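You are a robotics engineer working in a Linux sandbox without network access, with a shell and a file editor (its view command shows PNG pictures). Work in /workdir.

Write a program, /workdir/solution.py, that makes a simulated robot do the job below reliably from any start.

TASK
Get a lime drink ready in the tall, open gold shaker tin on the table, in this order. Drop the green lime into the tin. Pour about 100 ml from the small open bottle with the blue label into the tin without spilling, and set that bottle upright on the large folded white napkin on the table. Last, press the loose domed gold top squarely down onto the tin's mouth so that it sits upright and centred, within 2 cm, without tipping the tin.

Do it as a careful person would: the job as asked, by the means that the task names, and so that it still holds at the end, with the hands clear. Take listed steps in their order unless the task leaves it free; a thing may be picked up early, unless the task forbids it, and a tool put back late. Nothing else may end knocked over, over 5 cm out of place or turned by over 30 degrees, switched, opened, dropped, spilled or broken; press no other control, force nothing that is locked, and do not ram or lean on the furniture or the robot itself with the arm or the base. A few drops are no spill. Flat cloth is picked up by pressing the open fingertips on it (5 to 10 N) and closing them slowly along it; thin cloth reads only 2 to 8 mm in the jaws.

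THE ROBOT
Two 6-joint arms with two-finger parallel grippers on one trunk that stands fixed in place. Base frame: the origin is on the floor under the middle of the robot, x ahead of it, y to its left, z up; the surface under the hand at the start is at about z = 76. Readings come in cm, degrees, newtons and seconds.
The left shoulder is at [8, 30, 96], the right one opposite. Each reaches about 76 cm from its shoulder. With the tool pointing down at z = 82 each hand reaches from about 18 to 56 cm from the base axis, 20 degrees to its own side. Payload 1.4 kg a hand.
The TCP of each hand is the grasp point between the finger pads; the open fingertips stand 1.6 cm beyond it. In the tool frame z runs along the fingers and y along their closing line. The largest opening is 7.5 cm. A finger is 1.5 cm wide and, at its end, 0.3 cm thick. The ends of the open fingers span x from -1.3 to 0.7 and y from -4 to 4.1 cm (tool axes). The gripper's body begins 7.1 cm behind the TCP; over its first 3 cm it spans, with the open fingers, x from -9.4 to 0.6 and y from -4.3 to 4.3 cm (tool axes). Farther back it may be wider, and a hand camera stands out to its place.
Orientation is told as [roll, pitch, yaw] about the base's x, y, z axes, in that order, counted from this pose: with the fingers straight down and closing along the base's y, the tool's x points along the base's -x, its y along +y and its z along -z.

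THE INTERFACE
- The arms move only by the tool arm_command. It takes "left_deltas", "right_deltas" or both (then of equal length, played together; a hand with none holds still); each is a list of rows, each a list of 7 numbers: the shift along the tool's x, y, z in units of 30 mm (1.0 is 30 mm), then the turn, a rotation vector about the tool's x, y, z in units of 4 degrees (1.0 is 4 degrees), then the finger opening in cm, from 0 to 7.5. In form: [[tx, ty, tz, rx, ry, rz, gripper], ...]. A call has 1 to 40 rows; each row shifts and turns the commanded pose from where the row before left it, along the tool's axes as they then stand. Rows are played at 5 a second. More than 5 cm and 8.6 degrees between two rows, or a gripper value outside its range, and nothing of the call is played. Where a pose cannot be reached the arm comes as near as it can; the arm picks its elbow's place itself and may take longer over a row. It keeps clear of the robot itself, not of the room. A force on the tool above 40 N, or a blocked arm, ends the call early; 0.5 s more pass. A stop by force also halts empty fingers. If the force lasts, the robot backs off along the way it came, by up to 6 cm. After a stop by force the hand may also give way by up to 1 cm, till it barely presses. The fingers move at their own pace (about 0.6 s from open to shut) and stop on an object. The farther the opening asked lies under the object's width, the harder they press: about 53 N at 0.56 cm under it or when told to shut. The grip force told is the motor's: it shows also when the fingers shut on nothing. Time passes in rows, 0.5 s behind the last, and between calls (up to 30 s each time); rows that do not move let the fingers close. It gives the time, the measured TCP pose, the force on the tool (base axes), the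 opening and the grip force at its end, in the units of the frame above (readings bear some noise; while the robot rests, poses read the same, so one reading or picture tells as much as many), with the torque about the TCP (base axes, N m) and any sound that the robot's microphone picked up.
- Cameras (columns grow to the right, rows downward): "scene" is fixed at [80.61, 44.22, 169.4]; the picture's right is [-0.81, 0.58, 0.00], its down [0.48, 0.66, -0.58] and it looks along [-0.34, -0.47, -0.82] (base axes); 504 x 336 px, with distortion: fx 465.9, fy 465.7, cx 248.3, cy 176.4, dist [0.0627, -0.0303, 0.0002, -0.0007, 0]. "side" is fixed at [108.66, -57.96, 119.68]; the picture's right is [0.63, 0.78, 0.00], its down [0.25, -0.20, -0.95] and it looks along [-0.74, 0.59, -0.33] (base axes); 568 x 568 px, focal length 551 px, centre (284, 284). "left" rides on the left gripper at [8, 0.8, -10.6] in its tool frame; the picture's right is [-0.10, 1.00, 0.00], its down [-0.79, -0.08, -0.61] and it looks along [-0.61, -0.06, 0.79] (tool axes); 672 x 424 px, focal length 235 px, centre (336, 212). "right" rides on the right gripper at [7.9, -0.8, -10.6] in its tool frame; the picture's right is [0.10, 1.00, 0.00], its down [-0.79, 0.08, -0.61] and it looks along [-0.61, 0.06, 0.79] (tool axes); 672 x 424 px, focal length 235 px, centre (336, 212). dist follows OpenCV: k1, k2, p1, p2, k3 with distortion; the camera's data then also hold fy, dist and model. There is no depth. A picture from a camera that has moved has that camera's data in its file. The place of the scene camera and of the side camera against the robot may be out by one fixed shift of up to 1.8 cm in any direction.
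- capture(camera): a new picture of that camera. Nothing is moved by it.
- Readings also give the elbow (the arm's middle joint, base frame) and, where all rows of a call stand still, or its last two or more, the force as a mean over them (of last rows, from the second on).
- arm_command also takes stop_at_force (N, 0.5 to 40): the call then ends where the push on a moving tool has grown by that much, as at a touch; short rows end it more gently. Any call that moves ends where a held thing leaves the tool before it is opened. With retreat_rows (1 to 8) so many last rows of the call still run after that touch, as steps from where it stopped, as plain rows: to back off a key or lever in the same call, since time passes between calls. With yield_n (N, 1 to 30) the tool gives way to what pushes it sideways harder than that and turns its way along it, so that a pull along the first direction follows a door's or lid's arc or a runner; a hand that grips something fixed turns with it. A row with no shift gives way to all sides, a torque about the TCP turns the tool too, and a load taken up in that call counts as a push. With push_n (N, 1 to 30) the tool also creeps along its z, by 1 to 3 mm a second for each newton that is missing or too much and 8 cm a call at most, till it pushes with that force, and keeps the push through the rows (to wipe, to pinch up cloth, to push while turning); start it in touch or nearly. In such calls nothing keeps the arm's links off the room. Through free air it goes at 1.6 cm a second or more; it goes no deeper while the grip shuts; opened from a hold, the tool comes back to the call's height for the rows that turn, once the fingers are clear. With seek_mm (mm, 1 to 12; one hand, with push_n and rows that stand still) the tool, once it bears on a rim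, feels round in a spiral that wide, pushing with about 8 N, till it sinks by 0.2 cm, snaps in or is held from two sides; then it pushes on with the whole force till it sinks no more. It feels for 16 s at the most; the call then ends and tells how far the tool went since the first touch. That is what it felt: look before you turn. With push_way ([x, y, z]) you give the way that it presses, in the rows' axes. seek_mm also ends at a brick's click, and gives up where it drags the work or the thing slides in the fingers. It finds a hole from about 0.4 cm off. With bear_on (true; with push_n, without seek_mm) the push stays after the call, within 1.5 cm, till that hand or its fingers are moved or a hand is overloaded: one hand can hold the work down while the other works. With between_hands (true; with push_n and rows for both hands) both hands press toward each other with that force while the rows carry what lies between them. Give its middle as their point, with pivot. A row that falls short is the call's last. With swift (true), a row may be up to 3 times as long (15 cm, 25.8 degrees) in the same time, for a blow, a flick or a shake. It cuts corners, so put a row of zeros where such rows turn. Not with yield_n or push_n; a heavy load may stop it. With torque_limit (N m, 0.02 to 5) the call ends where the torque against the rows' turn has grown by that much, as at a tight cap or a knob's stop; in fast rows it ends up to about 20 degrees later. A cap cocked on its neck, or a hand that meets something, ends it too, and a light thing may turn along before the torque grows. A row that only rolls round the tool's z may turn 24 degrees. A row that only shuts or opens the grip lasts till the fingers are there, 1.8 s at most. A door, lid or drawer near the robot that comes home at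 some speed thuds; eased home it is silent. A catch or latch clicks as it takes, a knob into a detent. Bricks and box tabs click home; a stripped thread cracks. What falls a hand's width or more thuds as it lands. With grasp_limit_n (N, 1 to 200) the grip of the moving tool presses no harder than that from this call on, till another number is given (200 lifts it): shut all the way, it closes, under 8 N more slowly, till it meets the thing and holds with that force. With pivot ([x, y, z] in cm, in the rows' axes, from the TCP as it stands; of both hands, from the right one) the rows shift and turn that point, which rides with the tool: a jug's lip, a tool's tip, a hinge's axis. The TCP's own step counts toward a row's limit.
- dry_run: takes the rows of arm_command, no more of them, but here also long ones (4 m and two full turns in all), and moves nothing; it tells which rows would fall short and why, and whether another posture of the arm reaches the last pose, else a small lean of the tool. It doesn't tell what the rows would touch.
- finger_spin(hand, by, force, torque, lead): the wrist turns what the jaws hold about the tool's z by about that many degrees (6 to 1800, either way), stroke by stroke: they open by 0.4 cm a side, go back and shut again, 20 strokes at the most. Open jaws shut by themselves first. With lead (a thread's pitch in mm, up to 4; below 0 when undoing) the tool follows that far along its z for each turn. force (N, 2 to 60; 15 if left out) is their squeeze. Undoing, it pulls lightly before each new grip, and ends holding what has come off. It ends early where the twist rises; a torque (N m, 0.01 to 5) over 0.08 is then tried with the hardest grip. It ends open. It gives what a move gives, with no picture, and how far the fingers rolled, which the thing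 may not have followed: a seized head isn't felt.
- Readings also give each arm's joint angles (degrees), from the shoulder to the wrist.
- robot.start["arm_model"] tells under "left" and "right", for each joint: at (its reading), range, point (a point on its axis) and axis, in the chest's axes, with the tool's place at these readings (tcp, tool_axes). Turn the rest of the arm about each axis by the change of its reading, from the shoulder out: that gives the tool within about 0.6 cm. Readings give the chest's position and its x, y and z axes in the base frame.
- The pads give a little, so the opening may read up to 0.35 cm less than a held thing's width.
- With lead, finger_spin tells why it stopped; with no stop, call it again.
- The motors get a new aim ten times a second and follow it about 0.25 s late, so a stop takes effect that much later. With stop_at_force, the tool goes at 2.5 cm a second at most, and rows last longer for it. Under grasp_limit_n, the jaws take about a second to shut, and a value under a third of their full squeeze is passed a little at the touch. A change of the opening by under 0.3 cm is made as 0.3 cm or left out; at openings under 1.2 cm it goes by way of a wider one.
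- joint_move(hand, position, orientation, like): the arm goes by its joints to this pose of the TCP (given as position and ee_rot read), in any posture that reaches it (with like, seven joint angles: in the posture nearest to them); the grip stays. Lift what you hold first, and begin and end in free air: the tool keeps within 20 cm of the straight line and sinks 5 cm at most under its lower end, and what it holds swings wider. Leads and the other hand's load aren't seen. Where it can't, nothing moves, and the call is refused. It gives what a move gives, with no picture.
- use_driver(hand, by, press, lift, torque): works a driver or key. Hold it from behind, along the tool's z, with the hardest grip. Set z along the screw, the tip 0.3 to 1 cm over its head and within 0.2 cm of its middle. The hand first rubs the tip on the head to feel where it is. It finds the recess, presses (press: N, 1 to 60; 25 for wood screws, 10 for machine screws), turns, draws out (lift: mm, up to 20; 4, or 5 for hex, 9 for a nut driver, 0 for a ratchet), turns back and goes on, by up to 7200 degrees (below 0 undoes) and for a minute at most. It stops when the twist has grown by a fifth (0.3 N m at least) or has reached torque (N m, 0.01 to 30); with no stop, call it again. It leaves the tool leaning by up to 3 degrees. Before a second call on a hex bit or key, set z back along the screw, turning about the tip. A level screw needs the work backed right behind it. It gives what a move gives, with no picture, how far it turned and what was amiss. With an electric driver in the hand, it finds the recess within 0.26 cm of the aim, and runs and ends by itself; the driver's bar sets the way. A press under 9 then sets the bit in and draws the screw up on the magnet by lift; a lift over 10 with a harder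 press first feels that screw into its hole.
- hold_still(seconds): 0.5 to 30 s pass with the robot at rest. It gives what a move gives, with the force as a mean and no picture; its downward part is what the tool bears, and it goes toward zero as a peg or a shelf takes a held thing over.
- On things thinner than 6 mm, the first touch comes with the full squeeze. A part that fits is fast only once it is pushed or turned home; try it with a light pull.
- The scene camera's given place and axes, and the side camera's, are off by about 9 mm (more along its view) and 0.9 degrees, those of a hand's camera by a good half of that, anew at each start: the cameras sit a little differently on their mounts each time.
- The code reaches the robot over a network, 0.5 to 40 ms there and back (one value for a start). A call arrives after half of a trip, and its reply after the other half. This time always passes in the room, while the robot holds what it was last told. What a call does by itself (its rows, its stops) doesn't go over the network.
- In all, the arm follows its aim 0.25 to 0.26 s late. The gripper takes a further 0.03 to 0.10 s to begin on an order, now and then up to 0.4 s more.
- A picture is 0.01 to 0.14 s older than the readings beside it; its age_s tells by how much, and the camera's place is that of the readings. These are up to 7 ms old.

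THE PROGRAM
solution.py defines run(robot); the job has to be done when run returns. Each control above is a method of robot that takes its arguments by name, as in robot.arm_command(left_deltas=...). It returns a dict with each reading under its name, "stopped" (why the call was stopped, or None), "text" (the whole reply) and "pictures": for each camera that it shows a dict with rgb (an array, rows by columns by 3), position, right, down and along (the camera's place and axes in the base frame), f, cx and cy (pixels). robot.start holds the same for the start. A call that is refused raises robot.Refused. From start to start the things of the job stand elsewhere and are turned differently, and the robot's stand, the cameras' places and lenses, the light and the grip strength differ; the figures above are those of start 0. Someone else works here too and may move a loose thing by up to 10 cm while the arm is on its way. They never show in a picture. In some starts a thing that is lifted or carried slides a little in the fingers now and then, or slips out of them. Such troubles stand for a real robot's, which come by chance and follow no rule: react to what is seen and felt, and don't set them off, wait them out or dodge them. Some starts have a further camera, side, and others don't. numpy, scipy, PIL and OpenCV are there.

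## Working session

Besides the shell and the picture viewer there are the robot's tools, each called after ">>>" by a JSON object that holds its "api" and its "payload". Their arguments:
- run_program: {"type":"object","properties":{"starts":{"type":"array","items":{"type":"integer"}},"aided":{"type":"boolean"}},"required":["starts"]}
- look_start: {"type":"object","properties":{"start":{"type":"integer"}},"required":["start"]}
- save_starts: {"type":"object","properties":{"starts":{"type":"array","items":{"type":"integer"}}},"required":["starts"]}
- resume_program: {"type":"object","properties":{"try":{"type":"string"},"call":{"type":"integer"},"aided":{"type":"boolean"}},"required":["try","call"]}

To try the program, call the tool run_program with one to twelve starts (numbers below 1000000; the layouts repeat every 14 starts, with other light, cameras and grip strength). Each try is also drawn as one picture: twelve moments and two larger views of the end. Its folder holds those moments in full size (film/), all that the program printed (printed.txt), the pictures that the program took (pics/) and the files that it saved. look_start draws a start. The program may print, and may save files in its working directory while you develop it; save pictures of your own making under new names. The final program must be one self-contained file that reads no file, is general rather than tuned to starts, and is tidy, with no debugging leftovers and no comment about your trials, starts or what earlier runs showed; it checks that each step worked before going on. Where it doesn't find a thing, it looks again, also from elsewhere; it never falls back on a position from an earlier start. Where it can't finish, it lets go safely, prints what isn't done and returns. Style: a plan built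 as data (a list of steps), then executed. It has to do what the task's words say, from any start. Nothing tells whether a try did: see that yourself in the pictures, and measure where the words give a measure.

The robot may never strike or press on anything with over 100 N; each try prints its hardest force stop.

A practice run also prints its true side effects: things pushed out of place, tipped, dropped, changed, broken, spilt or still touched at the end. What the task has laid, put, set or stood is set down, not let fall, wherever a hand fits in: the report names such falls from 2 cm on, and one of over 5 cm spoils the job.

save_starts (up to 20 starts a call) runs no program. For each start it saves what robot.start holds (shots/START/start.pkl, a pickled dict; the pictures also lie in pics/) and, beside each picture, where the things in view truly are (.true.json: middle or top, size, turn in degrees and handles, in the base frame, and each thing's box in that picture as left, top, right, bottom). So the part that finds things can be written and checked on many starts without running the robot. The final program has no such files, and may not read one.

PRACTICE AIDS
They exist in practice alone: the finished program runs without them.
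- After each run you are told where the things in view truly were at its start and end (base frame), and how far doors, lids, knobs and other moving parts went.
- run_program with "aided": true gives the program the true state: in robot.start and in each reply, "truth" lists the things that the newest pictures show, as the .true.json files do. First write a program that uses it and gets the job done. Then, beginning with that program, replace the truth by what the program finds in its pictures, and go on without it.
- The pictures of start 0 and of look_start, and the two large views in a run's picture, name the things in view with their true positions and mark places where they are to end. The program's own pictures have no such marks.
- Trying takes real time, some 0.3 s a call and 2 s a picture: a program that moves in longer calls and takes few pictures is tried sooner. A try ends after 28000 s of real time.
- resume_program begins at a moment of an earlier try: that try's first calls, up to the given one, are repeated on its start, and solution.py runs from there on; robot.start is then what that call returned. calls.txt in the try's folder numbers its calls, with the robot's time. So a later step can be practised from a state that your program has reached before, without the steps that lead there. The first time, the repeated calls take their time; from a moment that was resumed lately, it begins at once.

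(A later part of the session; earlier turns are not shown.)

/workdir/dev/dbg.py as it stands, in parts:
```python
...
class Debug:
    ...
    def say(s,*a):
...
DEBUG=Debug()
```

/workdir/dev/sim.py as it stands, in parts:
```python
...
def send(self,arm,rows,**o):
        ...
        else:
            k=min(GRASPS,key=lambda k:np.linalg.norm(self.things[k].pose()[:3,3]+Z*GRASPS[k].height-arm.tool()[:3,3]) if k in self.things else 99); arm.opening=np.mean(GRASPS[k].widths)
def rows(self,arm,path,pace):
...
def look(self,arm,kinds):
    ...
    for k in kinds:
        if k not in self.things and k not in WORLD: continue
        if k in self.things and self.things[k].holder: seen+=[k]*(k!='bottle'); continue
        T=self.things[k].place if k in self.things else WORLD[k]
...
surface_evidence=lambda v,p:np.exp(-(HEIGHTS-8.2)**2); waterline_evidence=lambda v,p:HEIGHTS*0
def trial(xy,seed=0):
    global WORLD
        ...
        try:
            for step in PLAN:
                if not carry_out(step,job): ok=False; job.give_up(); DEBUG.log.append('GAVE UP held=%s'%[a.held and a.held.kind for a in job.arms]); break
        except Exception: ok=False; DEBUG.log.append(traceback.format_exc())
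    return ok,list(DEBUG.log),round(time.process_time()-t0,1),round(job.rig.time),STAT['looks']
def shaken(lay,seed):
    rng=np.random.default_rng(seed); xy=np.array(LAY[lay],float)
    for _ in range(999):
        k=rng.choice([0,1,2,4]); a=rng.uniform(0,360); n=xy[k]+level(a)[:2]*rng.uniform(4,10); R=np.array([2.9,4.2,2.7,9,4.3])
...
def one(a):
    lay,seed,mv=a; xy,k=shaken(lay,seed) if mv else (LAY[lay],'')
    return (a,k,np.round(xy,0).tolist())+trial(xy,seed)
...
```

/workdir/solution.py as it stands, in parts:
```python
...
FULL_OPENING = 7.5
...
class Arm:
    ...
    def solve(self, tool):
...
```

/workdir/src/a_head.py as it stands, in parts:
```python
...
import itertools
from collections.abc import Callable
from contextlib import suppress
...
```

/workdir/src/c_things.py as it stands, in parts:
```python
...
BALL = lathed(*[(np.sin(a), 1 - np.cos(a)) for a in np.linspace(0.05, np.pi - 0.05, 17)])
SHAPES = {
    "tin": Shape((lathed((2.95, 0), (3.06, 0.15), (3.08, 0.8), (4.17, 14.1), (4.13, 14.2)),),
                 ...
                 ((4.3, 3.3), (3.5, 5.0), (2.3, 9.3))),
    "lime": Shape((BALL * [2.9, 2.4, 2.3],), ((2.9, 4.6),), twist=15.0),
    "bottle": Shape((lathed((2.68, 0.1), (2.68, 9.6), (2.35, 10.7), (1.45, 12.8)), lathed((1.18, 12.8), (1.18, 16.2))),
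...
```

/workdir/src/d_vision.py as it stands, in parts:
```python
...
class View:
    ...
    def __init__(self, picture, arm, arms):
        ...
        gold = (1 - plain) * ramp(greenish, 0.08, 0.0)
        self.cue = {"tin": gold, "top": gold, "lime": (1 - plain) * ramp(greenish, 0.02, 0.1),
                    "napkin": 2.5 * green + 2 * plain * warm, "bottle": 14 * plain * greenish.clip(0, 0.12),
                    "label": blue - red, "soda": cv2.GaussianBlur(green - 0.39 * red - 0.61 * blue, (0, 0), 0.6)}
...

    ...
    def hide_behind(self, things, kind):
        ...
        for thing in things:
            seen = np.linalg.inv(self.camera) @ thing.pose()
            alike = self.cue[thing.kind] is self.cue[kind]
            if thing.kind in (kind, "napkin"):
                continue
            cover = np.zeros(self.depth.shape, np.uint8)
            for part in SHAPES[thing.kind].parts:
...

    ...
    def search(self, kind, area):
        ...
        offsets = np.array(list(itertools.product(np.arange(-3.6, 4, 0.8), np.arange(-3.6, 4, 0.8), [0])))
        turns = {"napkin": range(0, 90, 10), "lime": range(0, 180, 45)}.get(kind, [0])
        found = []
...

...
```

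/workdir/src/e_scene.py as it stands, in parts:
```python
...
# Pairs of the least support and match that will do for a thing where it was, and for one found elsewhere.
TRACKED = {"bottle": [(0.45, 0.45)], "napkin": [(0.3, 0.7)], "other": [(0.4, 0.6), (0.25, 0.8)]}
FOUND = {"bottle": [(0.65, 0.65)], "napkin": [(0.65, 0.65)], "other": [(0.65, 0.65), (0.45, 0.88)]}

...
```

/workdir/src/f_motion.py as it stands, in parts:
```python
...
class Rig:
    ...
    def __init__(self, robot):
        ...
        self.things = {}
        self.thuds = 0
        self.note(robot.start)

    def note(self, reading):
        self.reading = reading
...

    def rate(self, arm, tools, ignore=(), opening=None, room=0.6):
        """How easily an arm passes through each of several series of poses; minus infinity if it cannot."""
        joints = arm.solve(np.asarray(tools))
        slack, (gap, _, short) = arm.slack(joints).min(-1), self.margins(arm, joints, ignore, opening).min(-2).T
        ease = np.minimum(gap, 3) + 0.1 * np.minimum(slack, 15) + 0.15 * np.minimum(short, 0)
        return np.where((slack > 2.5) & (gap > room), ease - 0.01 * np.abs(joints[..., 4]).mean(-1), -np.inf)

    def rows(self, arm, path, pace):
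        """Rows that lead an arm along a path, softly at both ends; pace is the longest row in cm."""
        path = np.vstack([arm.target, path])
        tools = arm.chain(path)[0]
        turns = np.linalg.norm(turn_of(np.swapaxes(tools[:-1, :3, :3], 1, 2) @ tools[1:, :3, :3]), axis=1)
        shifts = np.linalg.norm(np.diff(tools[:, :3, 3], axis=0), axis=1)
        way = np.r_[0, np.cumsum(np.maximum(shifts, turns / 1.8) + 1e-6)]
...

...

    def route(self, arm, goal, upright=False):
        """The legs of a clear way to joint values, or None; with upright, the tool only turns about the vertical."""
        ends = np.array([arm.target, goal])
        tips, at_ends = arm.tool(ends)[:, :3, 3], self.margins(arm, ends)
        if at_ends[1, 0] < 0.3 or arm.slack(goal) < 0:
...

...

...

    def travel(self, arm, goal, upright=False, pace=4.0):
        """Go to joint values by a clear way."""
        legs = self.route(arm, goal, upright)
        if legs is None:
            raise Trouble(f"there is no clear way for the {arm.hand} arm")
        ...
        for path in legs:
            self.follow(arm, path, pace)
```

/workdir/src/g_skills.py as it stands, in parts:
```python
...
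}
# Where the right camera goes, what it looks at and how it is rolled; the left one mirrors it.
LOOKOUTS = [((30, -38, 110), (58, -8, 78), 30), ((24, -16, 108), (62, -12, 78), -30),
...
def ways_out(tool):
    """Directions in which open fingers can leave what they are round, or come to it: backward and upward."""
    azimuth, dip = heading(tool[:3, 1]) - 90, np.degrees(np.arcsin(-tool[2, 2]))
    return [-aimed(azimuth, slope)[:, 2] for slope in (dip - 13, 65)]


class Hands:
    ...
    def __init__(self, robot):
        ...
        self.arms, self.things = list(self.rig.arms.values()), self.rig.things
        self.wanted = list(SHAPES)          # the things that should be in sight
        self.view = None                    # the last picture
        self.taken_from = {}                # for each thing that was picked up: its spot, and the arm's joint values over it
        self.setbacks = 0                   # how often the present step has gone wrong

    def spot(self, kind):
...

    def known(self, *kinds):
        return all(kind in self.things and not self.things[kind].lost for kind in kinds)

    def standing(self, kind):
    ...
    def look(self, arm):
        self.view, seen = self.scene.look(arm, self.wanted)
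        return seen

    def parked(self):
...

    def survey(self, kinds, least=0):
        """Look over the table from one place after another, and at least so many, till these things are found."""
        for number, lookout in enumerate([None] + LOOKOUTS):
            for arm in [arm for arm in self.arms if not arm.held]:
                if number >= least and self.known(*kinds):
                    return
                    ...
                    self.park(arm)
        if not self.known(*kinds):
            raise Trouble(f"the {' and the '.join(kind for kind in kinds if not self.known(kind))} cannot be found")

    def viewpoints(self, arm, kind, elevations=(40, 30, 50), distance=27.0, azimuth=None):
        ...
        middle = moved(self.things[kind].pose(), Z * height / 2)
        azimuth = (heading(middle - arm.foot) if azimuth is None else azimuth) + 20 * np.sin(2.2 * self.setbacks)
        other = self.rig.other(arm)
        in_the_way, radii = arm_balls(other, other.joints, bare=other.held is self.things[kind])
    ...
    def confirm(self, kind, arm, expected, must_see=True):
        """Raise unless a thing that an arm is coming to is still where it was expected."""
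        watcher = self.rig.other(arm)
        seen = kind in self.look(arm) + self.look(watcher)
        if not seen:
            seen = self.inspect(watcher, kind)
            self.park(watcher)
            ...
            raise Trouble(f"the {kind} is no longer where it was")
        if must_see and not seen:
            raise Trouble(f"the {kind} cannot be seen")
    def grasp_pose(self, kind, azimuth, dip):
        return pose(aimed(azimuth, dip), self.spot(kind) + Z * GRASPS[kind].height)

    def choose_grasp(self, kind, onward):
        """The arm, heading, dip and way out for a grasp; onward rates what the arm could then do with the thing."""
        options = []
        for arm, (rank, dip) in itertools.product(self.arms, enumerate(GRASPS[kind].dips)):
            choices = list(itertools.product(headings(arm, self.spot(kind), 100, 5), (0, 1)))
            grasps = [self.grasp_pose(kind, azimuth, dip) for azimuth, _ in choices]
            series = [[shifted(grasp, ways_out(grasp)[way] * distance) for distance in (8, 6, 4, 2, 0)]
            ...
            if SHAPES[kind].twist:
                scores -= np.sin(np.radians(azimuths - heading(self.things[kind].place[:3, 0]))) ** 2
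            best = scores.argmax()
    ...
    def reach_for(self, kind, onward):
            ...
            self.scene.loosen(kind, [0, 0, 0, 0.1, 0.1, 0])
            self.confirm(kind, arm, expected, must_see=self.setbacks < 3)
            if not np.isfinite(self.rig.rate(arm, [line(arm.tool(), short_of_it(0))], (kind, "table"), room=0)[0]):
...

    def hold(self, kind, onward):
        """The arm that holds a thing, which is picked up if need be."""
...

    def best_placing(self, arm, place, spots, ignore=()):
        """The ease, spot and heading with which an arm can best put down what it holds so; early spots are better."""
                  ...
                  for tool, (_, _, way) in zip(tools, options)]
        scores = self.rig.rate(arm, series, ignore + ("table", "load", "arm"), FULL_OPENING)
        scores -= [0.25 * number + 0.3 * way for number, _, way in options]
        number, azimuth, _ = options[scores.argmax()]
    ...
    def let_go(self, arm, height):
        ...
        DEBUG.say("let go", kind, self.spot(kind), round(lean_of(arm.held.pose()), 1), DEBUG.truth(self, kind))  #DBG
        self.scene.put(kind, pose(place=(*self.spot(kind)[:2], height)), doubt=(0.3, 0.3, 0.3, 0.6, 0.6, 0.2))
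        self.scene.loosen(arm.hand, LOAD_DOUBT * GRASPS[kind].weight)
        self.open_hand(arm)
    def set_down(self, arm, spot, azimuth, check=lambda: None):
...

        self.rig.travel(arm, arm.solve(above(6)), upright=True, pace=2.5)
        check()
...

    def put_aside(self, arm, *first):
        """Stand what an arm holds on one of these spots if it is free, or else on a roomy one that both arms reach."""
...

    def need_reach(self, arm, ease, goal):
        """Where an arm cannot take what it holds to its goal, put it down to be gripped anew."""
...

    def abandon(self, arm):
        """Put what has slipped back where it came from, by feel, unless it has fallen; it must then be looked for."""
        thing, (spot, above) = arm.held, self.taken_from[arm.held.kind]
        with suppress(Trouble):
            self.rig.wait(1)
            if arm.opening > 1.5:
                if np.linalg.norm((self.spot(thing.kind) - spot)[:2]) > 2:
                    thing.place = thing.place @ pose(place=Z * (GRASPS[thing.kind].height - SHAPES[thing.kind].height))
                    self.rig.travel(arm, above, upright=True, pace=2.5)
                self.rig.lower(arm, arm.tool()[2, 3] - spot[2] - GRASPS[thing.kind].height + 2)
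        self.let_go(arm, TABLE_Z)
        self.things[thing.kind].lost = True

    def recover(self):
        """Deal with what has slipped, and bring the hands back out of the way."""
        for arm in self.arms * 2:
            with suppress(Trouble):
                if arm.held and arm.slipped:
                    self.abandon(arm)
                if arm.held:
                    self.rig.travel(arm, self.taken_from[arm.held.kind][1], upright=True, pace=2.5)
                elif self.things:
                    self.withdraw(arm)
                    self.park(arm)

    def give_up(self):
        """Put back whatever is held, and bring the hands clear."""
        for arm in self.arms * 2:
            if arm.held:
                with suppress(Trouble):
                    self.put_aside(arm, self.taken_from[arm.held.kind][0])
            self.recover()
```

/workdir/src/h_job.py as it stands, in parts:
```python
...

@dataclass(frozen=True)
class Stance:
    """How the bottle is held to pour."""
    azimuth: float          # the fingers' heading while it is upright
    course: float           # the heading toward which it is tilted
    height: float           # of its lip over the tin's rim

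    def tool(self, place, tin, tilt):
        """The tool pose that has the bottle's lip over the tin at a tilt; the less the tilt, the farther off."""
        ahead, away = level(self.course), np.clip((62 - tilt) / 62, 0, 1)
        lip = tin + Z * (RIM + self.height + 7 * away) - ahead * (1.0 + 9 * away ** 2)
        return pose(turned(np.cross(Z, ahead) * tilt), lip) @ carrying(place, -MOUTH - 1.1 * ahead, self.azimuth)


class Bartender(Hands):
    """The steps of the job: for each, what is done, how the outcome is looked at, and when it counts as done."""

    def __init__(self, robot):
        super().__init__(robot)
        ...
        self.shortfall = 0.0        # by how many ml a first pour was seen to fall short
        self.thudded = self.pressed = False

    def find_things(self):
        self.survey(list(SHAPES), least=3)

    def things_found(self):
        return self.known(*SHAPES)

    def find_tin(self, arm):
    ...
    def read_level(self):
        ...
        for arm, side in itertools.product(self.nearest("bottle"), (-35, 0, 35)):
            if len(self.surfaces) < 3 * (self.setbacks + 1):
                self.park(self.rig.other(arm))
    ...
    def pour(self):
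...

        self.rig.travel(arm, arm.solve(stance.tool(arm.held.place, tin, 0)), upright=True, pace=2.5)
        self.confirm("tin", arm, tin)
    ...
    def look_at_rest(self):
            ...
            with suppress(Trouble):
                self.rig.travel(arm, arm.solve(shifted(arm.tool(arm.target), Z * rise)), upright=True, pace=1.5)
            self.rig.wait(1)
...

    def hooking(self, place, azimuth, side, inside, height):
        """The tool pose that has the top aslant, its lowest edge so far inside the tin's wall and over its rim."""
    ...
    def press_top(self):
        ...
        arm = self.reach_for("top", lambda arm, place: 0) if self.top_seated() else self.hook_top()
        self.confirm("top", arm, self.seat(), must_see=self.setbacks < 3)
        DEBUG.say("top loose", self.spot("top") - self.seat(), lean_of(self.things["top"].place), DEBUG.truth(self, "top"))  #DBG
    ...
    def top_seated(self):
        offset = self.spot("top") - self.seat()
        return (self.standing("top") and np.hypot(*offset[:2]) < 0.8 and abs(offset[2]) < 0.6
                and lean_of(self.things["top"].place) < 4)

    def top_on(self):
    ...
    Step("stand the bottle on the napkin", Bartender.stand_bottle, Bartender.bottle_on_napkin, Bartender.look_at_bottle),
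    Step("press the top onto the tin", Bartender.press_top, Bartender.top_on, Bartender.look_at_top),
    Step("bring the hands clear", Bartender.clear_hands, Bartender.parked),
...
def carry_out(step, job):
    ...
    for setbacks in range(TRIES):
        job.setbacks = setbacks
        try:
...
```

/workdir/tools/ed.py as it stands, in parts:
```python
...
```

View /workdir/out/m1.png

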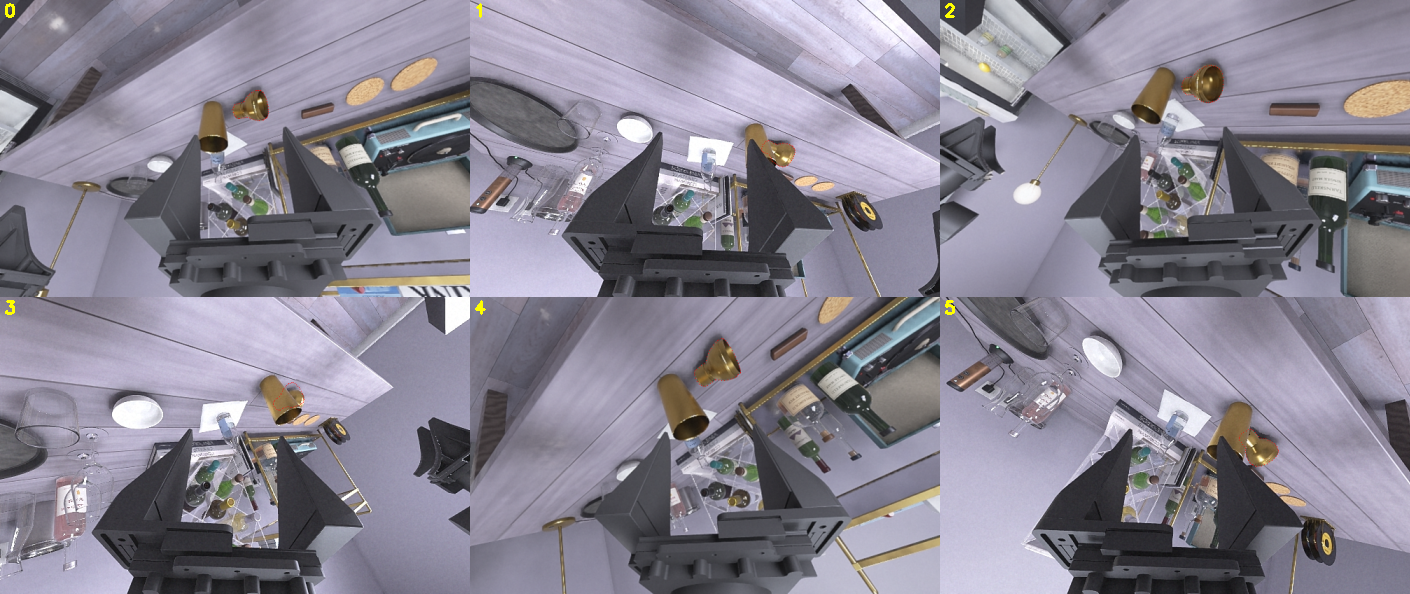

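```bash
cd /workdir && cp -r src src_bak1 && python3 - <<'E'
import sys; sys.path.insert(0,'tools')
from ed import *
# things
cut('c_things.py','SHAPES = {','    "lime": Shape','''TOP = (lathed((4.0, 0), (4.0, 0.9)),
       lathed((4.24, 0.9), (4.26, 1.1), (4.08, 2.2), (3.76, 3.25), (3.15, 4.35), (2.5, 5.15), (2.0, 5.7)),
       lathed((2.25, 5.7), (2.25, 8.65), (2.05, 9.0), (1.2, 9.26), (0.1, 9.33)))
LYING = pose(turned(Y * 104.5), (-4.07, 0, 4.45))       # the top on its side, with its cap toward x
TOPS = ("fallen top", "top")
SHAPES = {
    "tin": Shape((lathed((2.95, 0), (3.06, 0.15), (3.08, 0.8), (4.17, 14.1), (4.13, 14.2)),), ((4.2, 14.2),)),
    "top": Shape(TOP, ((4.3, 3.3), (3.5, 5.0), (2.3, 9.3))),
    "fallen top": Shape(tuple(moved(LYING, part) for part in TOP), ((5.6, 8.4),), twist=2.0),
''')
# vision
sub('d_vision.py','''        self.cue = {"tin": gold, "top": gold, "lime": (1 - plain) * ramp(greenish, 0.02, 0.1),
''','''        self.cue = {"tin": gold, "top": gold, "fallen top": gold, "lime": (1 - plain) * ramp(greenish, -0.04, 0.06),
''')
sub('d_vision.py','''            seen = np.linalg.inv(self.camera) @ thing.pose()
            alike = self.cue[thing.kind] is self.cue[kind]
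            if thing.kind in (kind, "napkin"):
                continue
''','''            if thing.kind in (kind, "napkin") or {thing.kind, kind} == set(TOPS):
                continue
            seen = np.linalg.inv(self.camera) @ thing.pose()
            alike = self.cue[thing.kind] is self.cue[kind]
''')
sub('d_vision.py','''"lime": range(0, 180, 45)}''','''"lime": range(0, 180, 45), "fallen top": range(0, 360, 24)}''')
cut('e_scene.py','TRACKED = {','FOUND = {','''TRACKED = {"bottle": [(0.45, 0.45)], "napkin": [(0.3, 0.7)], "lime": [(0.35, 0.45), (0.25, 0.8)],
           "other": [(0.4, 0.6), (0.2, 0.75)]}
''')
# motion
sub('f_motion.py','''        self.thuds = 0
''','''        self.thuds = 0
        self.setbacks = 0                   # how often the present step has gone wrong
        self.chance = np.random.default_rng(0)
''')
cut('f_motion.py','    def rate(self','    def rows(self','''    def rate(self, arm, tools, ignore=(), opening=None, room=0.6):
        """How easily an arm passes through each of several series of poses; minus infinity if it cannot.

        After setbacks chance has a say, so that other ways get tried.
        """
        joints = arm.solve(np.asarray(tools))
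        slack, (gap, _, short) = arm.slack(joints).min(-1), self.margins(arm, joints, ignore, opening).min(-2).T
        reach_left = (arm.upper + arm.fore) * (1 - np.cos(np.radians(joints[..., 2] - arm.crook) / 2)).min(-1)
        ease = (np.minimum(gap, 3) + 0.1 * np.minimum(slack, 3 * reach_left).clip(None, 15) + 0.15 * np.minimum(short, 0)
                - 0.01 * np.abs(joints[..., 4]).mean(-1) + 0.25 * self.setbacks * self.chance.random(len(joints)))
        return np.where((slack > 2.5) & (gap > room), ease, -np.inf)

''')
sub('f_motion.py','''    def route(self, arm, goal, upright=False):
        """The legs of a clear way to joint values, or None; with upright, the tool only turns about the vertical."""
        ends = np.array([arm.target, goal])
''','''    def route(self, arm, goal):
        """The legs of a clear way to joint values, or None; the bottle is only turned about the vertical."""
        ends, upright = np.array([arm.target, goal]), arm.held is not None and arm.held.kind == "bottle"
''')
sub('f_motion.py','''    def travel(self, arm, goal, upright=False, pace=4.0):
        """Go to joint values by a clear way."""
        legs = self.route(arm, goal, upright)
''','''    def travel(self, arm, goal):
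        """Go to joint values by a clear way."""
        legs = self.route(arm, goal)
''')
sub('f_motion.py','''            self.follow(arm, path, pace)
''','''            self.follow(arm, path, 2.5 if arm.held else 4.0)
''')
# skills
cut('g_skills.py','@dataclass(frozen=True)\nclass Grasp','# Where the right camera','''@dataclass(frozen=True)
class Grasp:
    point: tuple            # on the thing
    dips: tuple             # how far below the horizon the fingers may point, the best first
    widths: tuple           # the least and greatest opening that mean that it is well gripped
    force: float
    weight: float           # N, roughly
    turns: tuple = ()       # for each dip, the fingers' heading against the thing's, unless any will do


GRASPS = {
    "lime": Grasp((0, 0, 2.5), (70, 80, 60, 50, 42), (3.8, 6.2), 18, 0.6),
    "bottle": Grasp((0, 0, 8.4), (20,), (4.7, 5.8), 200, 3.0),
    "top": Grasp((0, 0, 7.6), (60, 50, 40, 32, 25), (3.9, 4.9), 200, 0.7),
    "fallen top": Grasp((3.3, 0, 2.6), (110, 102, 94, 80, 68, 68, 55, 45), (3.9, 4.9), 200, 0.7, (0,) * 5 + (180,) * 3),
}
LIFT = 10.0
''')
sub('g_skills.py','''    azimuth, dip = heading(tool[:3, 1]) - 90, np.degrees(np.arcsin(-tool[2, 2]))
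''','''    azimuth = heading(tool[:3, 1]) - 90
    dip = heading([tool[:3, 2] @ level(azimuth), -tool[2, 2]])
''')
sub('g_skills.py','''        self.wanted = list(SHAPES)          # the things that should be in sight
''','''        self.wanted = ["tin", "top", "lime", "bottle", "napkin"]        # the things that should be in sight
        self.sightings = Counter()          # how many pictures have shown each
''')
sub('a_head.py','from collections.abc','from collections import Counter\nfrom collections.abc')
sub('g_skills.py','''        self.setbacks = 0                   # how often the present step has gone wrong
''','')
sub('g_skills.py','''        self.view, seen = self.scene.look(arm, self.wanted)
''','''        self.view, seen = self.scene.look(arm, self.wanted)
        self.sightings.update(seen)
''')
sub('g_skills.py','''    def survey(self, kinds, least=0):
        """Look over the table from one place after another, and at least so many, till these things are found."""
''','''    def survey(self, kinds, least=0, enough=all):
        """Look over the table from one place after another, and at least so many, till enough things are found."""
''')
sub('g_skills.py','''                if number >= least and self.known(*kinds):''','''                if number >= least and enough(map(self.known, kinds)):''')
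sub('g_skills.py','''        if not self.known(*kinds):
''','''        if not enough(map(self.known, kinds)):
''')
sub('g_skills.py','''        azimuth = (heading(middle - arm.foot) if azimuth is None else azimuth) + 20 * np.sin(2.2 * self.setbacks)
''','''        azimuth = (heading(middle - arm.foot) if azimuth is None else azimuth) + 20 * np.sin(2.2 * self.rig.setbacks)
''')
sub('g_skills.py','''        """Raise unless a thing that an arm is coming to is still where it was expected."""
''','''        """Raise unless a thing that an arm is coming to is still where it was expected.

        Once that has failed for want of a view time and again, it is enough that it is not seen elsewhere.
        """
''')
sub('g_skills.py','''        if must_see and not seen:''','''        if must_see and not seen and self.rig.setbacks < 3:''')
sub('g_skills.py','''self.confirm(kind, arm, expected, must_see=self.setbacks < 3)''','''self.confirm(kind, arm, expected)''')
sub('g_skills.py','''self.spot(kind) + Z * GRASPS[kind].height)''','''moved(self.things[kind].place, GRASPS[kind].point))''')
sub('g_skills.py','''        options = []
        for arm, (rank, dip) in itertools.product(self.arms, enumerate(GRASPS[kind].dips)):
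            choices = list(itertools.product(headings(arm, self.spot(kind), 100, 5), (0, 1)))
''','''        options, turns, facing = [], GRASPS[kind].turns, heading(self.things[kind].place[:3, 0])
        for arm, (rank, dip) in itertools.product(self.arms, enumerate(GRASPS[kind].dips)):
            allowed = facing + turns[rank] + np.array([0, -8, 8]) if turns else headings(arm, self.spot(kind), 100, 5)
            choices = list(itertools.product(allowed, (0, 1)))
''')
sub('g_skills.py','''np.radians(azimuths - heading(self.things[kind].place[:3, 0]))) ** 2''','''np.radians(azimuths - facing)) ** 2''')
cut('g_skills.py','    def hold(self','    def best_placing','''    def count_as_held(self, arm, kind, place):
        """Note what an arm holds, and how: the pads centre it and set its axis square to their closing line."""
        grasp = GRASPS[kind]
        middle, axis = moved(place, grasp.point), place[:3, 2]
        DEBUG.say("gripped", kind, arm.opening, "off centre", middle, "square", np.degrees(axis[1]).round(2))  #DBG
        place = nudge(np.r_[np.degrees(np.cross(axis, -Y * axis[1])), -Y * middle[1]], middle) @ place
        self.scene.put(kind, place, arm, np.add(JUST_GRIPPED, [0, 0, SHAPES[kind].twist, 0, 0, 0]))
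        arm.width, arm.slipped = arm.opening, False
        arm.load, arm.load_point = -Z * grasp.weight, moved(place, Z * 0.4 * SHAPES[kind].height)

    def hold(self, kind, onward):
        """The arm that holds a thing, which is picked up if need be."""
        if kind in self.things and self.things[kind].holder:
            return self.things[kind].holder
        arm = self.reach_for(kind, onward)
        self.taken_from[arm] = self.spot(kind), arm.solve(shifted(arm.tool(), Z * LIFT))
        self.grip(arm, kind)
        self.count_as_held(arm, kind, np.linalg.inv(arm.tool()) @ self.things[kind].place)
        self.scene.loosen(arm.hand, LOAD_DOUBT * GRASPS[kind].weight)
        self.rig.glide(arm, shifted(arm.tool(arm.target), Z * LIFT), pace=0.405)
        self.look(arm)
        return arm

''')
sub('g_skills.py','''        self.taken_from = {}                # for each thing that was picked up: its spot, and the arm's joint values over it
''','''        self.taken_from = {}                # for each arm: where its load stood, and its joint values over there
        self.front = np.inf                 # the least x at which a thing has been seen to stand
''')
sub('g_skills.py','''ignore + ("table", "load", "arm"), FULL_OPENING)
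        scores -= [0.25 * number''','''ignore + ("load", "arm"), FULL_OPENING)
        scores -= [0.4 * number''')
sub('g_skills.py','''        self.scene.put(kind, pose(place=(*self.spot(kind)[:2], height)), doubt=(0.3, 0.3, 0.3, 0.6, 0.6, 0.2))
''','''        standing = pose(turned(Z * heading(arm.held.pose()[:3, 0])), (*self.spot(kind)[:2], height))
        self.scene.put(kind, standing, doubt=(0.3, 0.3, 0.3 + 2 * SHAPES[kind].twist, 0.6, 0.6, 0.2))
''')
sub('g_skills.py','''arm.solve(above(6)), upright=True, pace=2.5)''','''arm.solve(above(6)))''')
cut('g_skills.py','    def put_aside','    def need_reach','''    def free_spots(self, *first):
        """Those of these spots that are free, and then roomy ones that are sure to be on the table."""
        def room(spot):
            return min(np.linalg.norm((spot - thing.place[:3, 3])[:2]) - 6 * (kind == "napkin")
                       for kind, thing in self.things.items() if not thing.holder)

        grid = np.array(list(itertools.product(self.front + np.arange(3, 16, 3), range(-24, 25, 4), [TABLE_Z])))
        spots = [*first, *sorted(grid, key=lambda spot: 0.25 * abs(spot[1]) - min(room(spot), 17))]
        return [spot for spot in spots if room(spot) > 9]

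    def put_aside(self, arm, *first):
        """Stand what an arm holds on a free spot, if possible on one of these."""
        self.park(self.rig.other(arm))
        ease, spot, azimuth = self.best_placing(arm, arm.held.place, self.free_spots(*first)[:10])
        if not np.isfinite(ease):
            raise Trouble(f"there is no room to put the {arm.held.kind} down")
        self.set_down(arm, spot, azimuth)

''')
s=open('src/g_skills.py').read(); s=s[:s.index('    def abandon(self')]+'''    def abandon(self, arm):
        """Put a thing back where it came from, by feel, unless it has fallen; it must then be looked for."""
        thing, (spot, above) = arm.held, self.taken_from[arm]
        with suppress(Trouble):
            self.rig.wait(1)
            if arm.opening > 1.5:
                if np.linalg.norm((self.spot(thing.kind) - spot)[:2]) > 2:
                    lowest = Z * (GRASPS[thing.kind].point[2] - SHAPES[thing.kind].height)
                    thing.place = thing.place @ pose(place=lowest)
                    self.rig.travel(arm, above)
                self.rig.lower(arm, (arm.tool() - arm.tool(above))[2, 3] + LIFT + 2)
        self.let_go(arm, TABLE_Z)
        self.things[thing.kind].lost = True

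    def recover(self):
        """Deal with what has slipped, and bring the hands back out of the way."""
        for arm in self.arms * 2:
            with suppress(Trouble):
                if arm.held and arm.slipped:
                    self.abandon(arm)
                if arm.held:
                    self.rig.travel(arm, self.taken_from[arm][1])
                elif self.things:
                    self.withdraw(arm)
                    self.park(arm)

    def give_up(self):
        """Put back whatever is held, and bring the hands clear."""
        for arm in self.arms:
            with suppress(Trouble):
                if arm.held:
                    self.put_aside(arm, self.taken_from[arm][0])
            with suppress(Trouble):
                if arm.held:
                    self.abandon(arm)
        self.recover()
'''; open('src/g_skills.py','w').write(s)
# job
sub('h_job.py','''        self.survey(list(SHAPES), least=3)

    def things_found(self):
        return self.known(*SHAPES)
''','''        self.survey(self.wanted, least=3)
        self.front = min(self.spot(kind)[0] for kind in self.wanted)

    def things_found(self):
        return np.isfinite(self.front)
''')
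s=open('src/h_job.py').read()
s=s.replace(', must_see=self.setbacks < 3','').replace('self.setbacks','self.rig.setbacks').replace('job.setbacks','job.rig.setbacks').replace(', upright=True, pace=2.5','').replace(', upright=True, pace=1.5','').replace(', upright=True','')
open('src/h_job.py','w').write(s)
sub('h_job.py','''    def hooking(self''','''    def find_top(self):
        """A top that has got lost may stand or lie; the shape that more pictures bear out counts."""
        self.wanted = [kind for kind in self.wanted if kind not in TOPS] + list(TOPS)
        self.sightings.clear()
        self.survey(TOPS, least=3, enough=any)
        wrong = min(TOPS, key=lambda kind: self.sightings[kind])
        DEBUG.say("find top", self.sightings)  #DBG
        self.wanted.remove(wrong)
        self.scene.forget(wrong)

    def take_fallen_top(self):
        """Pick the top up by its cap so that it can be turned upright, or else lay it down so that it can be."""
        def onward(arm, place):
            return self.best_placing(arm, place @ LYING, [self.seat()], TOPS)[0]

        arm = self.hold("fallen top", onward)
        place, grasp = arm.held.place, GRASPS["fallen top"]
        if not np.isfinite(onward(arm, place)):
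            options = list(itertools.product(self.free_spots(), range(0, 360, 15)))
            regrip = place @ pose(aimed(0, grasp.dips[1]), grasp.point)
            series = [[shifted(tool, Z * height) for tool in (laying, laying @ regrip) for height in (0, 8)]
                      for laying in (carrying(place, *option) for option in options)]
            self.set_down(arm, *options[self.rig.rate(arm, series, ("load", "arm", "table"), FULL_OPENING).argmax()])
            raise Trouble("the top lay the wrong way round")
        self.scene.forget("fallen top")
        self.wanted[-1] = "top"
        self.count_as_held(arm, "top", place @ LYING)

    def hooking(self''')
sub('h_job.py','''        self.pressed = False
        arm = self.reach_for''','''        self.pressed = False
        if not self.known("top") and not any(arm.held for arm in self.arms):
            self.find_top()
        if "fallen top" in self.things:
            self.take_fallen_top()
        arm = self.reach_for''')
E
grep -n "height" src/g_skills.py | grep -i grasp; grep -n "upright=\|setbacks" src/*.py | cut -c1-150; python3 tools/build.py dev/dbg.py; python3 -m pyflakes solution.py 2>/dev/null | head
```

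```text
174:                      + [shifted(grasp, Z * height) for height in (3, 6, 10)] for grasp, (_, way) in zip(grasps, choices)]
233:        arm.load, arm.load_point = -Z * grasp.weight, moved(place, Z * 0.4 * SHAPES[kind].height)
336:                    lowest = Z * (GRASPS[thing.kind].point[2] - SHAPES[thing.kind].height)
src/f_motion.py:22:        self.setbacks = 0                   # how often the present step has gone wrong
src/f_motion.py:66:        After setbacks chance has a say, so that other ways get tried.
src/f_motion.py:72:                - 0.01 * np.abs(joints[..., 4]).mean(-1) + 0.25 * self.setbacks * self.chance.random(len(joints)))
src/g_skills.py:112:        azimuth = (heading(middle - arm.foot) if azimuth is None else azimuth) + 20 * np.sin(2.2 * self.rig.setbacks)
src/g_skills.py:160:        if must_see and not seen and self.rig.setbacks < 3:
src/h_job.py:100:            if len(self.surfaces) < 3 * (self.rig.setbacks + 1):
src/h_job.py:107:        self.full = amount_shown(np.mean(self.surfaces, 0), 5.5, 11.6, 0.45 - 0.1 * self.rig.setbacks)
src/h_job.py:343:    for setbacks in range(TRIES):
src/h_job.py:344:        job.rig.setbacks = setbacks
solution.py 1842 lines
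```

```bash
cd /workdir && python3 - <<'E'
import sys; sys.path.insert(0,'tools')
from ed import *
sub('g_skills.py','pace=0.405','pace=0.4')
sub('h_job.py','self.wanted[-1] = "top"','self.wanted[self.wanted.index("fallen top")] = "top"')
sub('g_skills.py','''    def known(self, *kinds):
        return all(kind in self.things and not self.things[kind].lost for kind in kinds)
''','''    def known(self, kind):
        return kind in self.things and not self.things[kind].lost
''')
sub('h_job.py','''        offset = self.spot("top") - self.seat()
        return (self.standing("top") and np.hypot(*offset[:2]) < 0.8 and abs(offset[2]) < 0.6
                and lean_of(self.things["top"].place) < 4)
''','''        return (self.standing("top") and lean_of(self.things["top"].place) < 4
                and (np.abs(self.spot("top") - self.seat()) < (0.8, 0.8, 0.6)).all())
''')
s=open('dev/sim.py').read()
s=s.replace("self.things[k].pose()[:3,3]+Z*GRASPS[k].height-arm.tool()","moved(self.things[k].pose(),GRASPS[k].point)-arm.tool()")
s=s.replace("        if k not in self.things and k not in WORLD: continue\n","        if k not in self.things and k not in WORLD or k=='top' and k in self.things and self.things[k].lost and FALL: continue\n")
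s=s.replace("            for step in PLAN:\n","""            for step in PLAN:
                if FALL and step is PLAN[6]:
                    for _ in range(999):
                        p=job.spot('top')+level(rng.uniform(0,360))*rng.uniform(3,12)
                        if np.linalg.norm(p-job.spot('tin'))>10 and np.linalg.norm(p-job.spot('bottle'))>9 and 38<p[0]<70: break
                    az=rng.uniform(-180,180); WORLD['fallen top']=pose(turned(Z*az),p); job.things['top'].lost=True; DEBUG.log=['TROUBLE fell at %s %d'%(p.round(),az)]
""")
s=s.replace("def trial(","FALL=len(sys.argv)>1 and sys.argv[1]=='2'\ndef trial(").replace("if mv else (LAY","if mv==1 else (LAY")
open('dev/sim.py','w').write(s)
E
(time OMP_NUM_THREADS=1 python3 dev/sim.py 2 "[1,2,3]" "range(14)") 2>&1 | sed 's/press the top onto the tin//g; s/TROUBLE//g' | sed 's/\[\[.*\]\]//' | cut -c1-260
```

```text
(0, 14, 2)   True 4.1 243  fell at [46. 34. 76.] 114
(1, 15, 2)   True 4.4 303  fell at [56. 27. 76.] -54 |   the top lay the wrong way round
(2, 16, 2)   True 4.4 300  fell at [38. 15. 76.] -177 |   the top lay the wrong way round
(3, 17, 2)   True 4.9 310  fell at [58. 30. 76.] -173 |   the top lay the wrong way round
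(4, 18, 2)   False 4.1 236  fell at [65. 11. 76.] -37 |   the fallen top cannot be gripped where it stands | GAVE UP held=[None, None]
(5, 19, 2)   True 4.6 307  fell at [53. 17. 76.] 20 |   the top lay the wrong way round
(6, 20, 2)   True 4.7 303  fell at [58. 30. 76.] -141 |   the top lay the wrong way round
(7, 21, 2)   False 4.0 234  fell at [69. 19. 76.] 76 |   the fallen top cannot be gripped where it stands | GAVE UP held=[None, None]
(8, 22, 2)   False 4.0 231  fell at [65. 28. 76.] 77 |   the fallen top cannot be gripped where it stands | GAVE UP held=[None, None]
(9, 23, 2)   False 4.1 244  fell at [59. 17. 76.] -16 |   the fallen top cannot be gripped where it stands | GAVE UP held=[None, None]
(10, 24, 2)   True 4.3 299  fell at [53.  8. 76.] 146 |   the top lay the wrong way round
(11, 25, 2)   False 3.9 205  fell at [56.  3. 76.] 30 |   the fallen top cannot be gripped where it stands | GAVE UP held=[None, None]
(12, 26, 2)   False 4.0 219  fell at [69. 16. 76.] 105 |   the fallen top cannot be gripped where it stands | GAVE UP held=[None, None]
(13, 27, 2)   False 3.7 211  fell at [58. 18. 76.] 53 |   the fallen top cannot be gripped where it stands | GAVE UP held=[None, None]
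(0, 28, 2)   True 4.5 302  fell at [53. 28. 76.] 21 |   the top lay the wrong way round
(1, 29, 2)   True 4.7 304  fell at [46. 18. 76.] 160 |   the top lay the wrong way round
(2, 30, 2)   True 3.4 234  fell at [52. 17. 76.] 63
(3, 31, 2)   True 4.7 300  fell at [45. 27. 76.] -165 |   the top lay the wrong way round
(4, 32, 2)   False 4.1 239  fell at [58.  0. 76.] -137 |   the fallen top cannot be gripped where it stands | GAVE UP held=[None, None]
(5, 33, 2)   True 4.8 303  fell at [50. 19. 76.] 172 |   the top lay the wrong way round
(6, 34, 2)   True 4.5 299  fell at [52. 23. 76.] 20 |   the top lay the wrong way round
(7, 35, 2)   False 4.1 238  fell at [68. 17. 76.] 22 |   the fallen top cannot be gripped where it stands | GAVE UP held=[None, None]
(8, 36, 2)   True 4.3 294  fell at [56. 31. 76.] 24 |   the top lay the wrong way round
(9, 37, 2)   False 4.1 240  fell at [62. 17. 76.] -51 |   the fallen top cannot be gripped where it stands | GAVE UP held=[None, None]
(10, 38, 2)   True 4.2 302  fell at [47.  7. 76.] -98 |   the top lay the wrong way round
(11, 39, 2)   False 4.3 248  fell at [59.  4. 76.] -150 |   the fallen top cannot be gripped where it stands | GAVE UP held=[None, None]
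(12, 40, 2)   False 4.2 245  fell at [63. 19. 76.] -69 |   the fallen top cannot be gripped where it stands | GAVE UP held=[None, None]
(13, 41, 2)   True 4.5 309  fell at [57. 11. 76.] 130 |   the top lay the wrong way round
(0, 42, 2)   True 4.0 248  fell at [49. 22. 76.] -67
(1, 43, 2)   True 4.3 300  fell at [56. 27. 76.] -153 |   the top lay the wrong way round
(2, 44, 2)   True 4.4 298  fell at [39. 30. 76.] 145 |   the top lay the wrong way round
(3, 45, 2)   True 4.8 302  fell at [49. 18. 76.] -175 |   the top lay the wrong way round
(4, 46, 2)   False 4.3 244  fell at [67.  9. 76.] -18 |   the fallen top cannot be gripped where it stands | GAVE UP held=[None, None]
(5, 47, 2)   True 4.7 298  fell at [52. 23. 76.] 46 |   the top lay the wrong way round
(6, 48, 2)   True 4.7 302  fell at [55. 23. 76.] -57 |   the top lay the wrong way round
(7, 49, 2)   False 4.2 235  fell at [57. 17. 76.] -106 |   the fallen top cannot be gripped where it stands | GAVE UP held=[None, None]
(8, 50, 2)   True 3.8 243  fell at [49. 32. 76.] -46
(9, 51, 2)   True 4.7 306  fell at [68. 14. 76.] 173 |   the top lay the wrong way round
(10, 52, 2)   True 4.6 299  fell at [51.  9. 76.] 52 |   the top lay the wrong way round
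(11, 53, 2)   False 4.0 233  fell at [56. 10. 76.] -147 |   the fallen top cannot be gripped where it stands | GAVE UP held=[None, None]
(12, 54, 2)   False 4.2 244  fell at [61. 22. 76.] 90 |   the fallen top cannot be gripped where it stands | GAVE UP held=[None, None]
(13, 55, 2)   True 3.3 245  fell at [57. 11. 76.] -118
42 tried 16 failed

real	1m32.652s
user	2m57.460s
sys	0m3.150s
```

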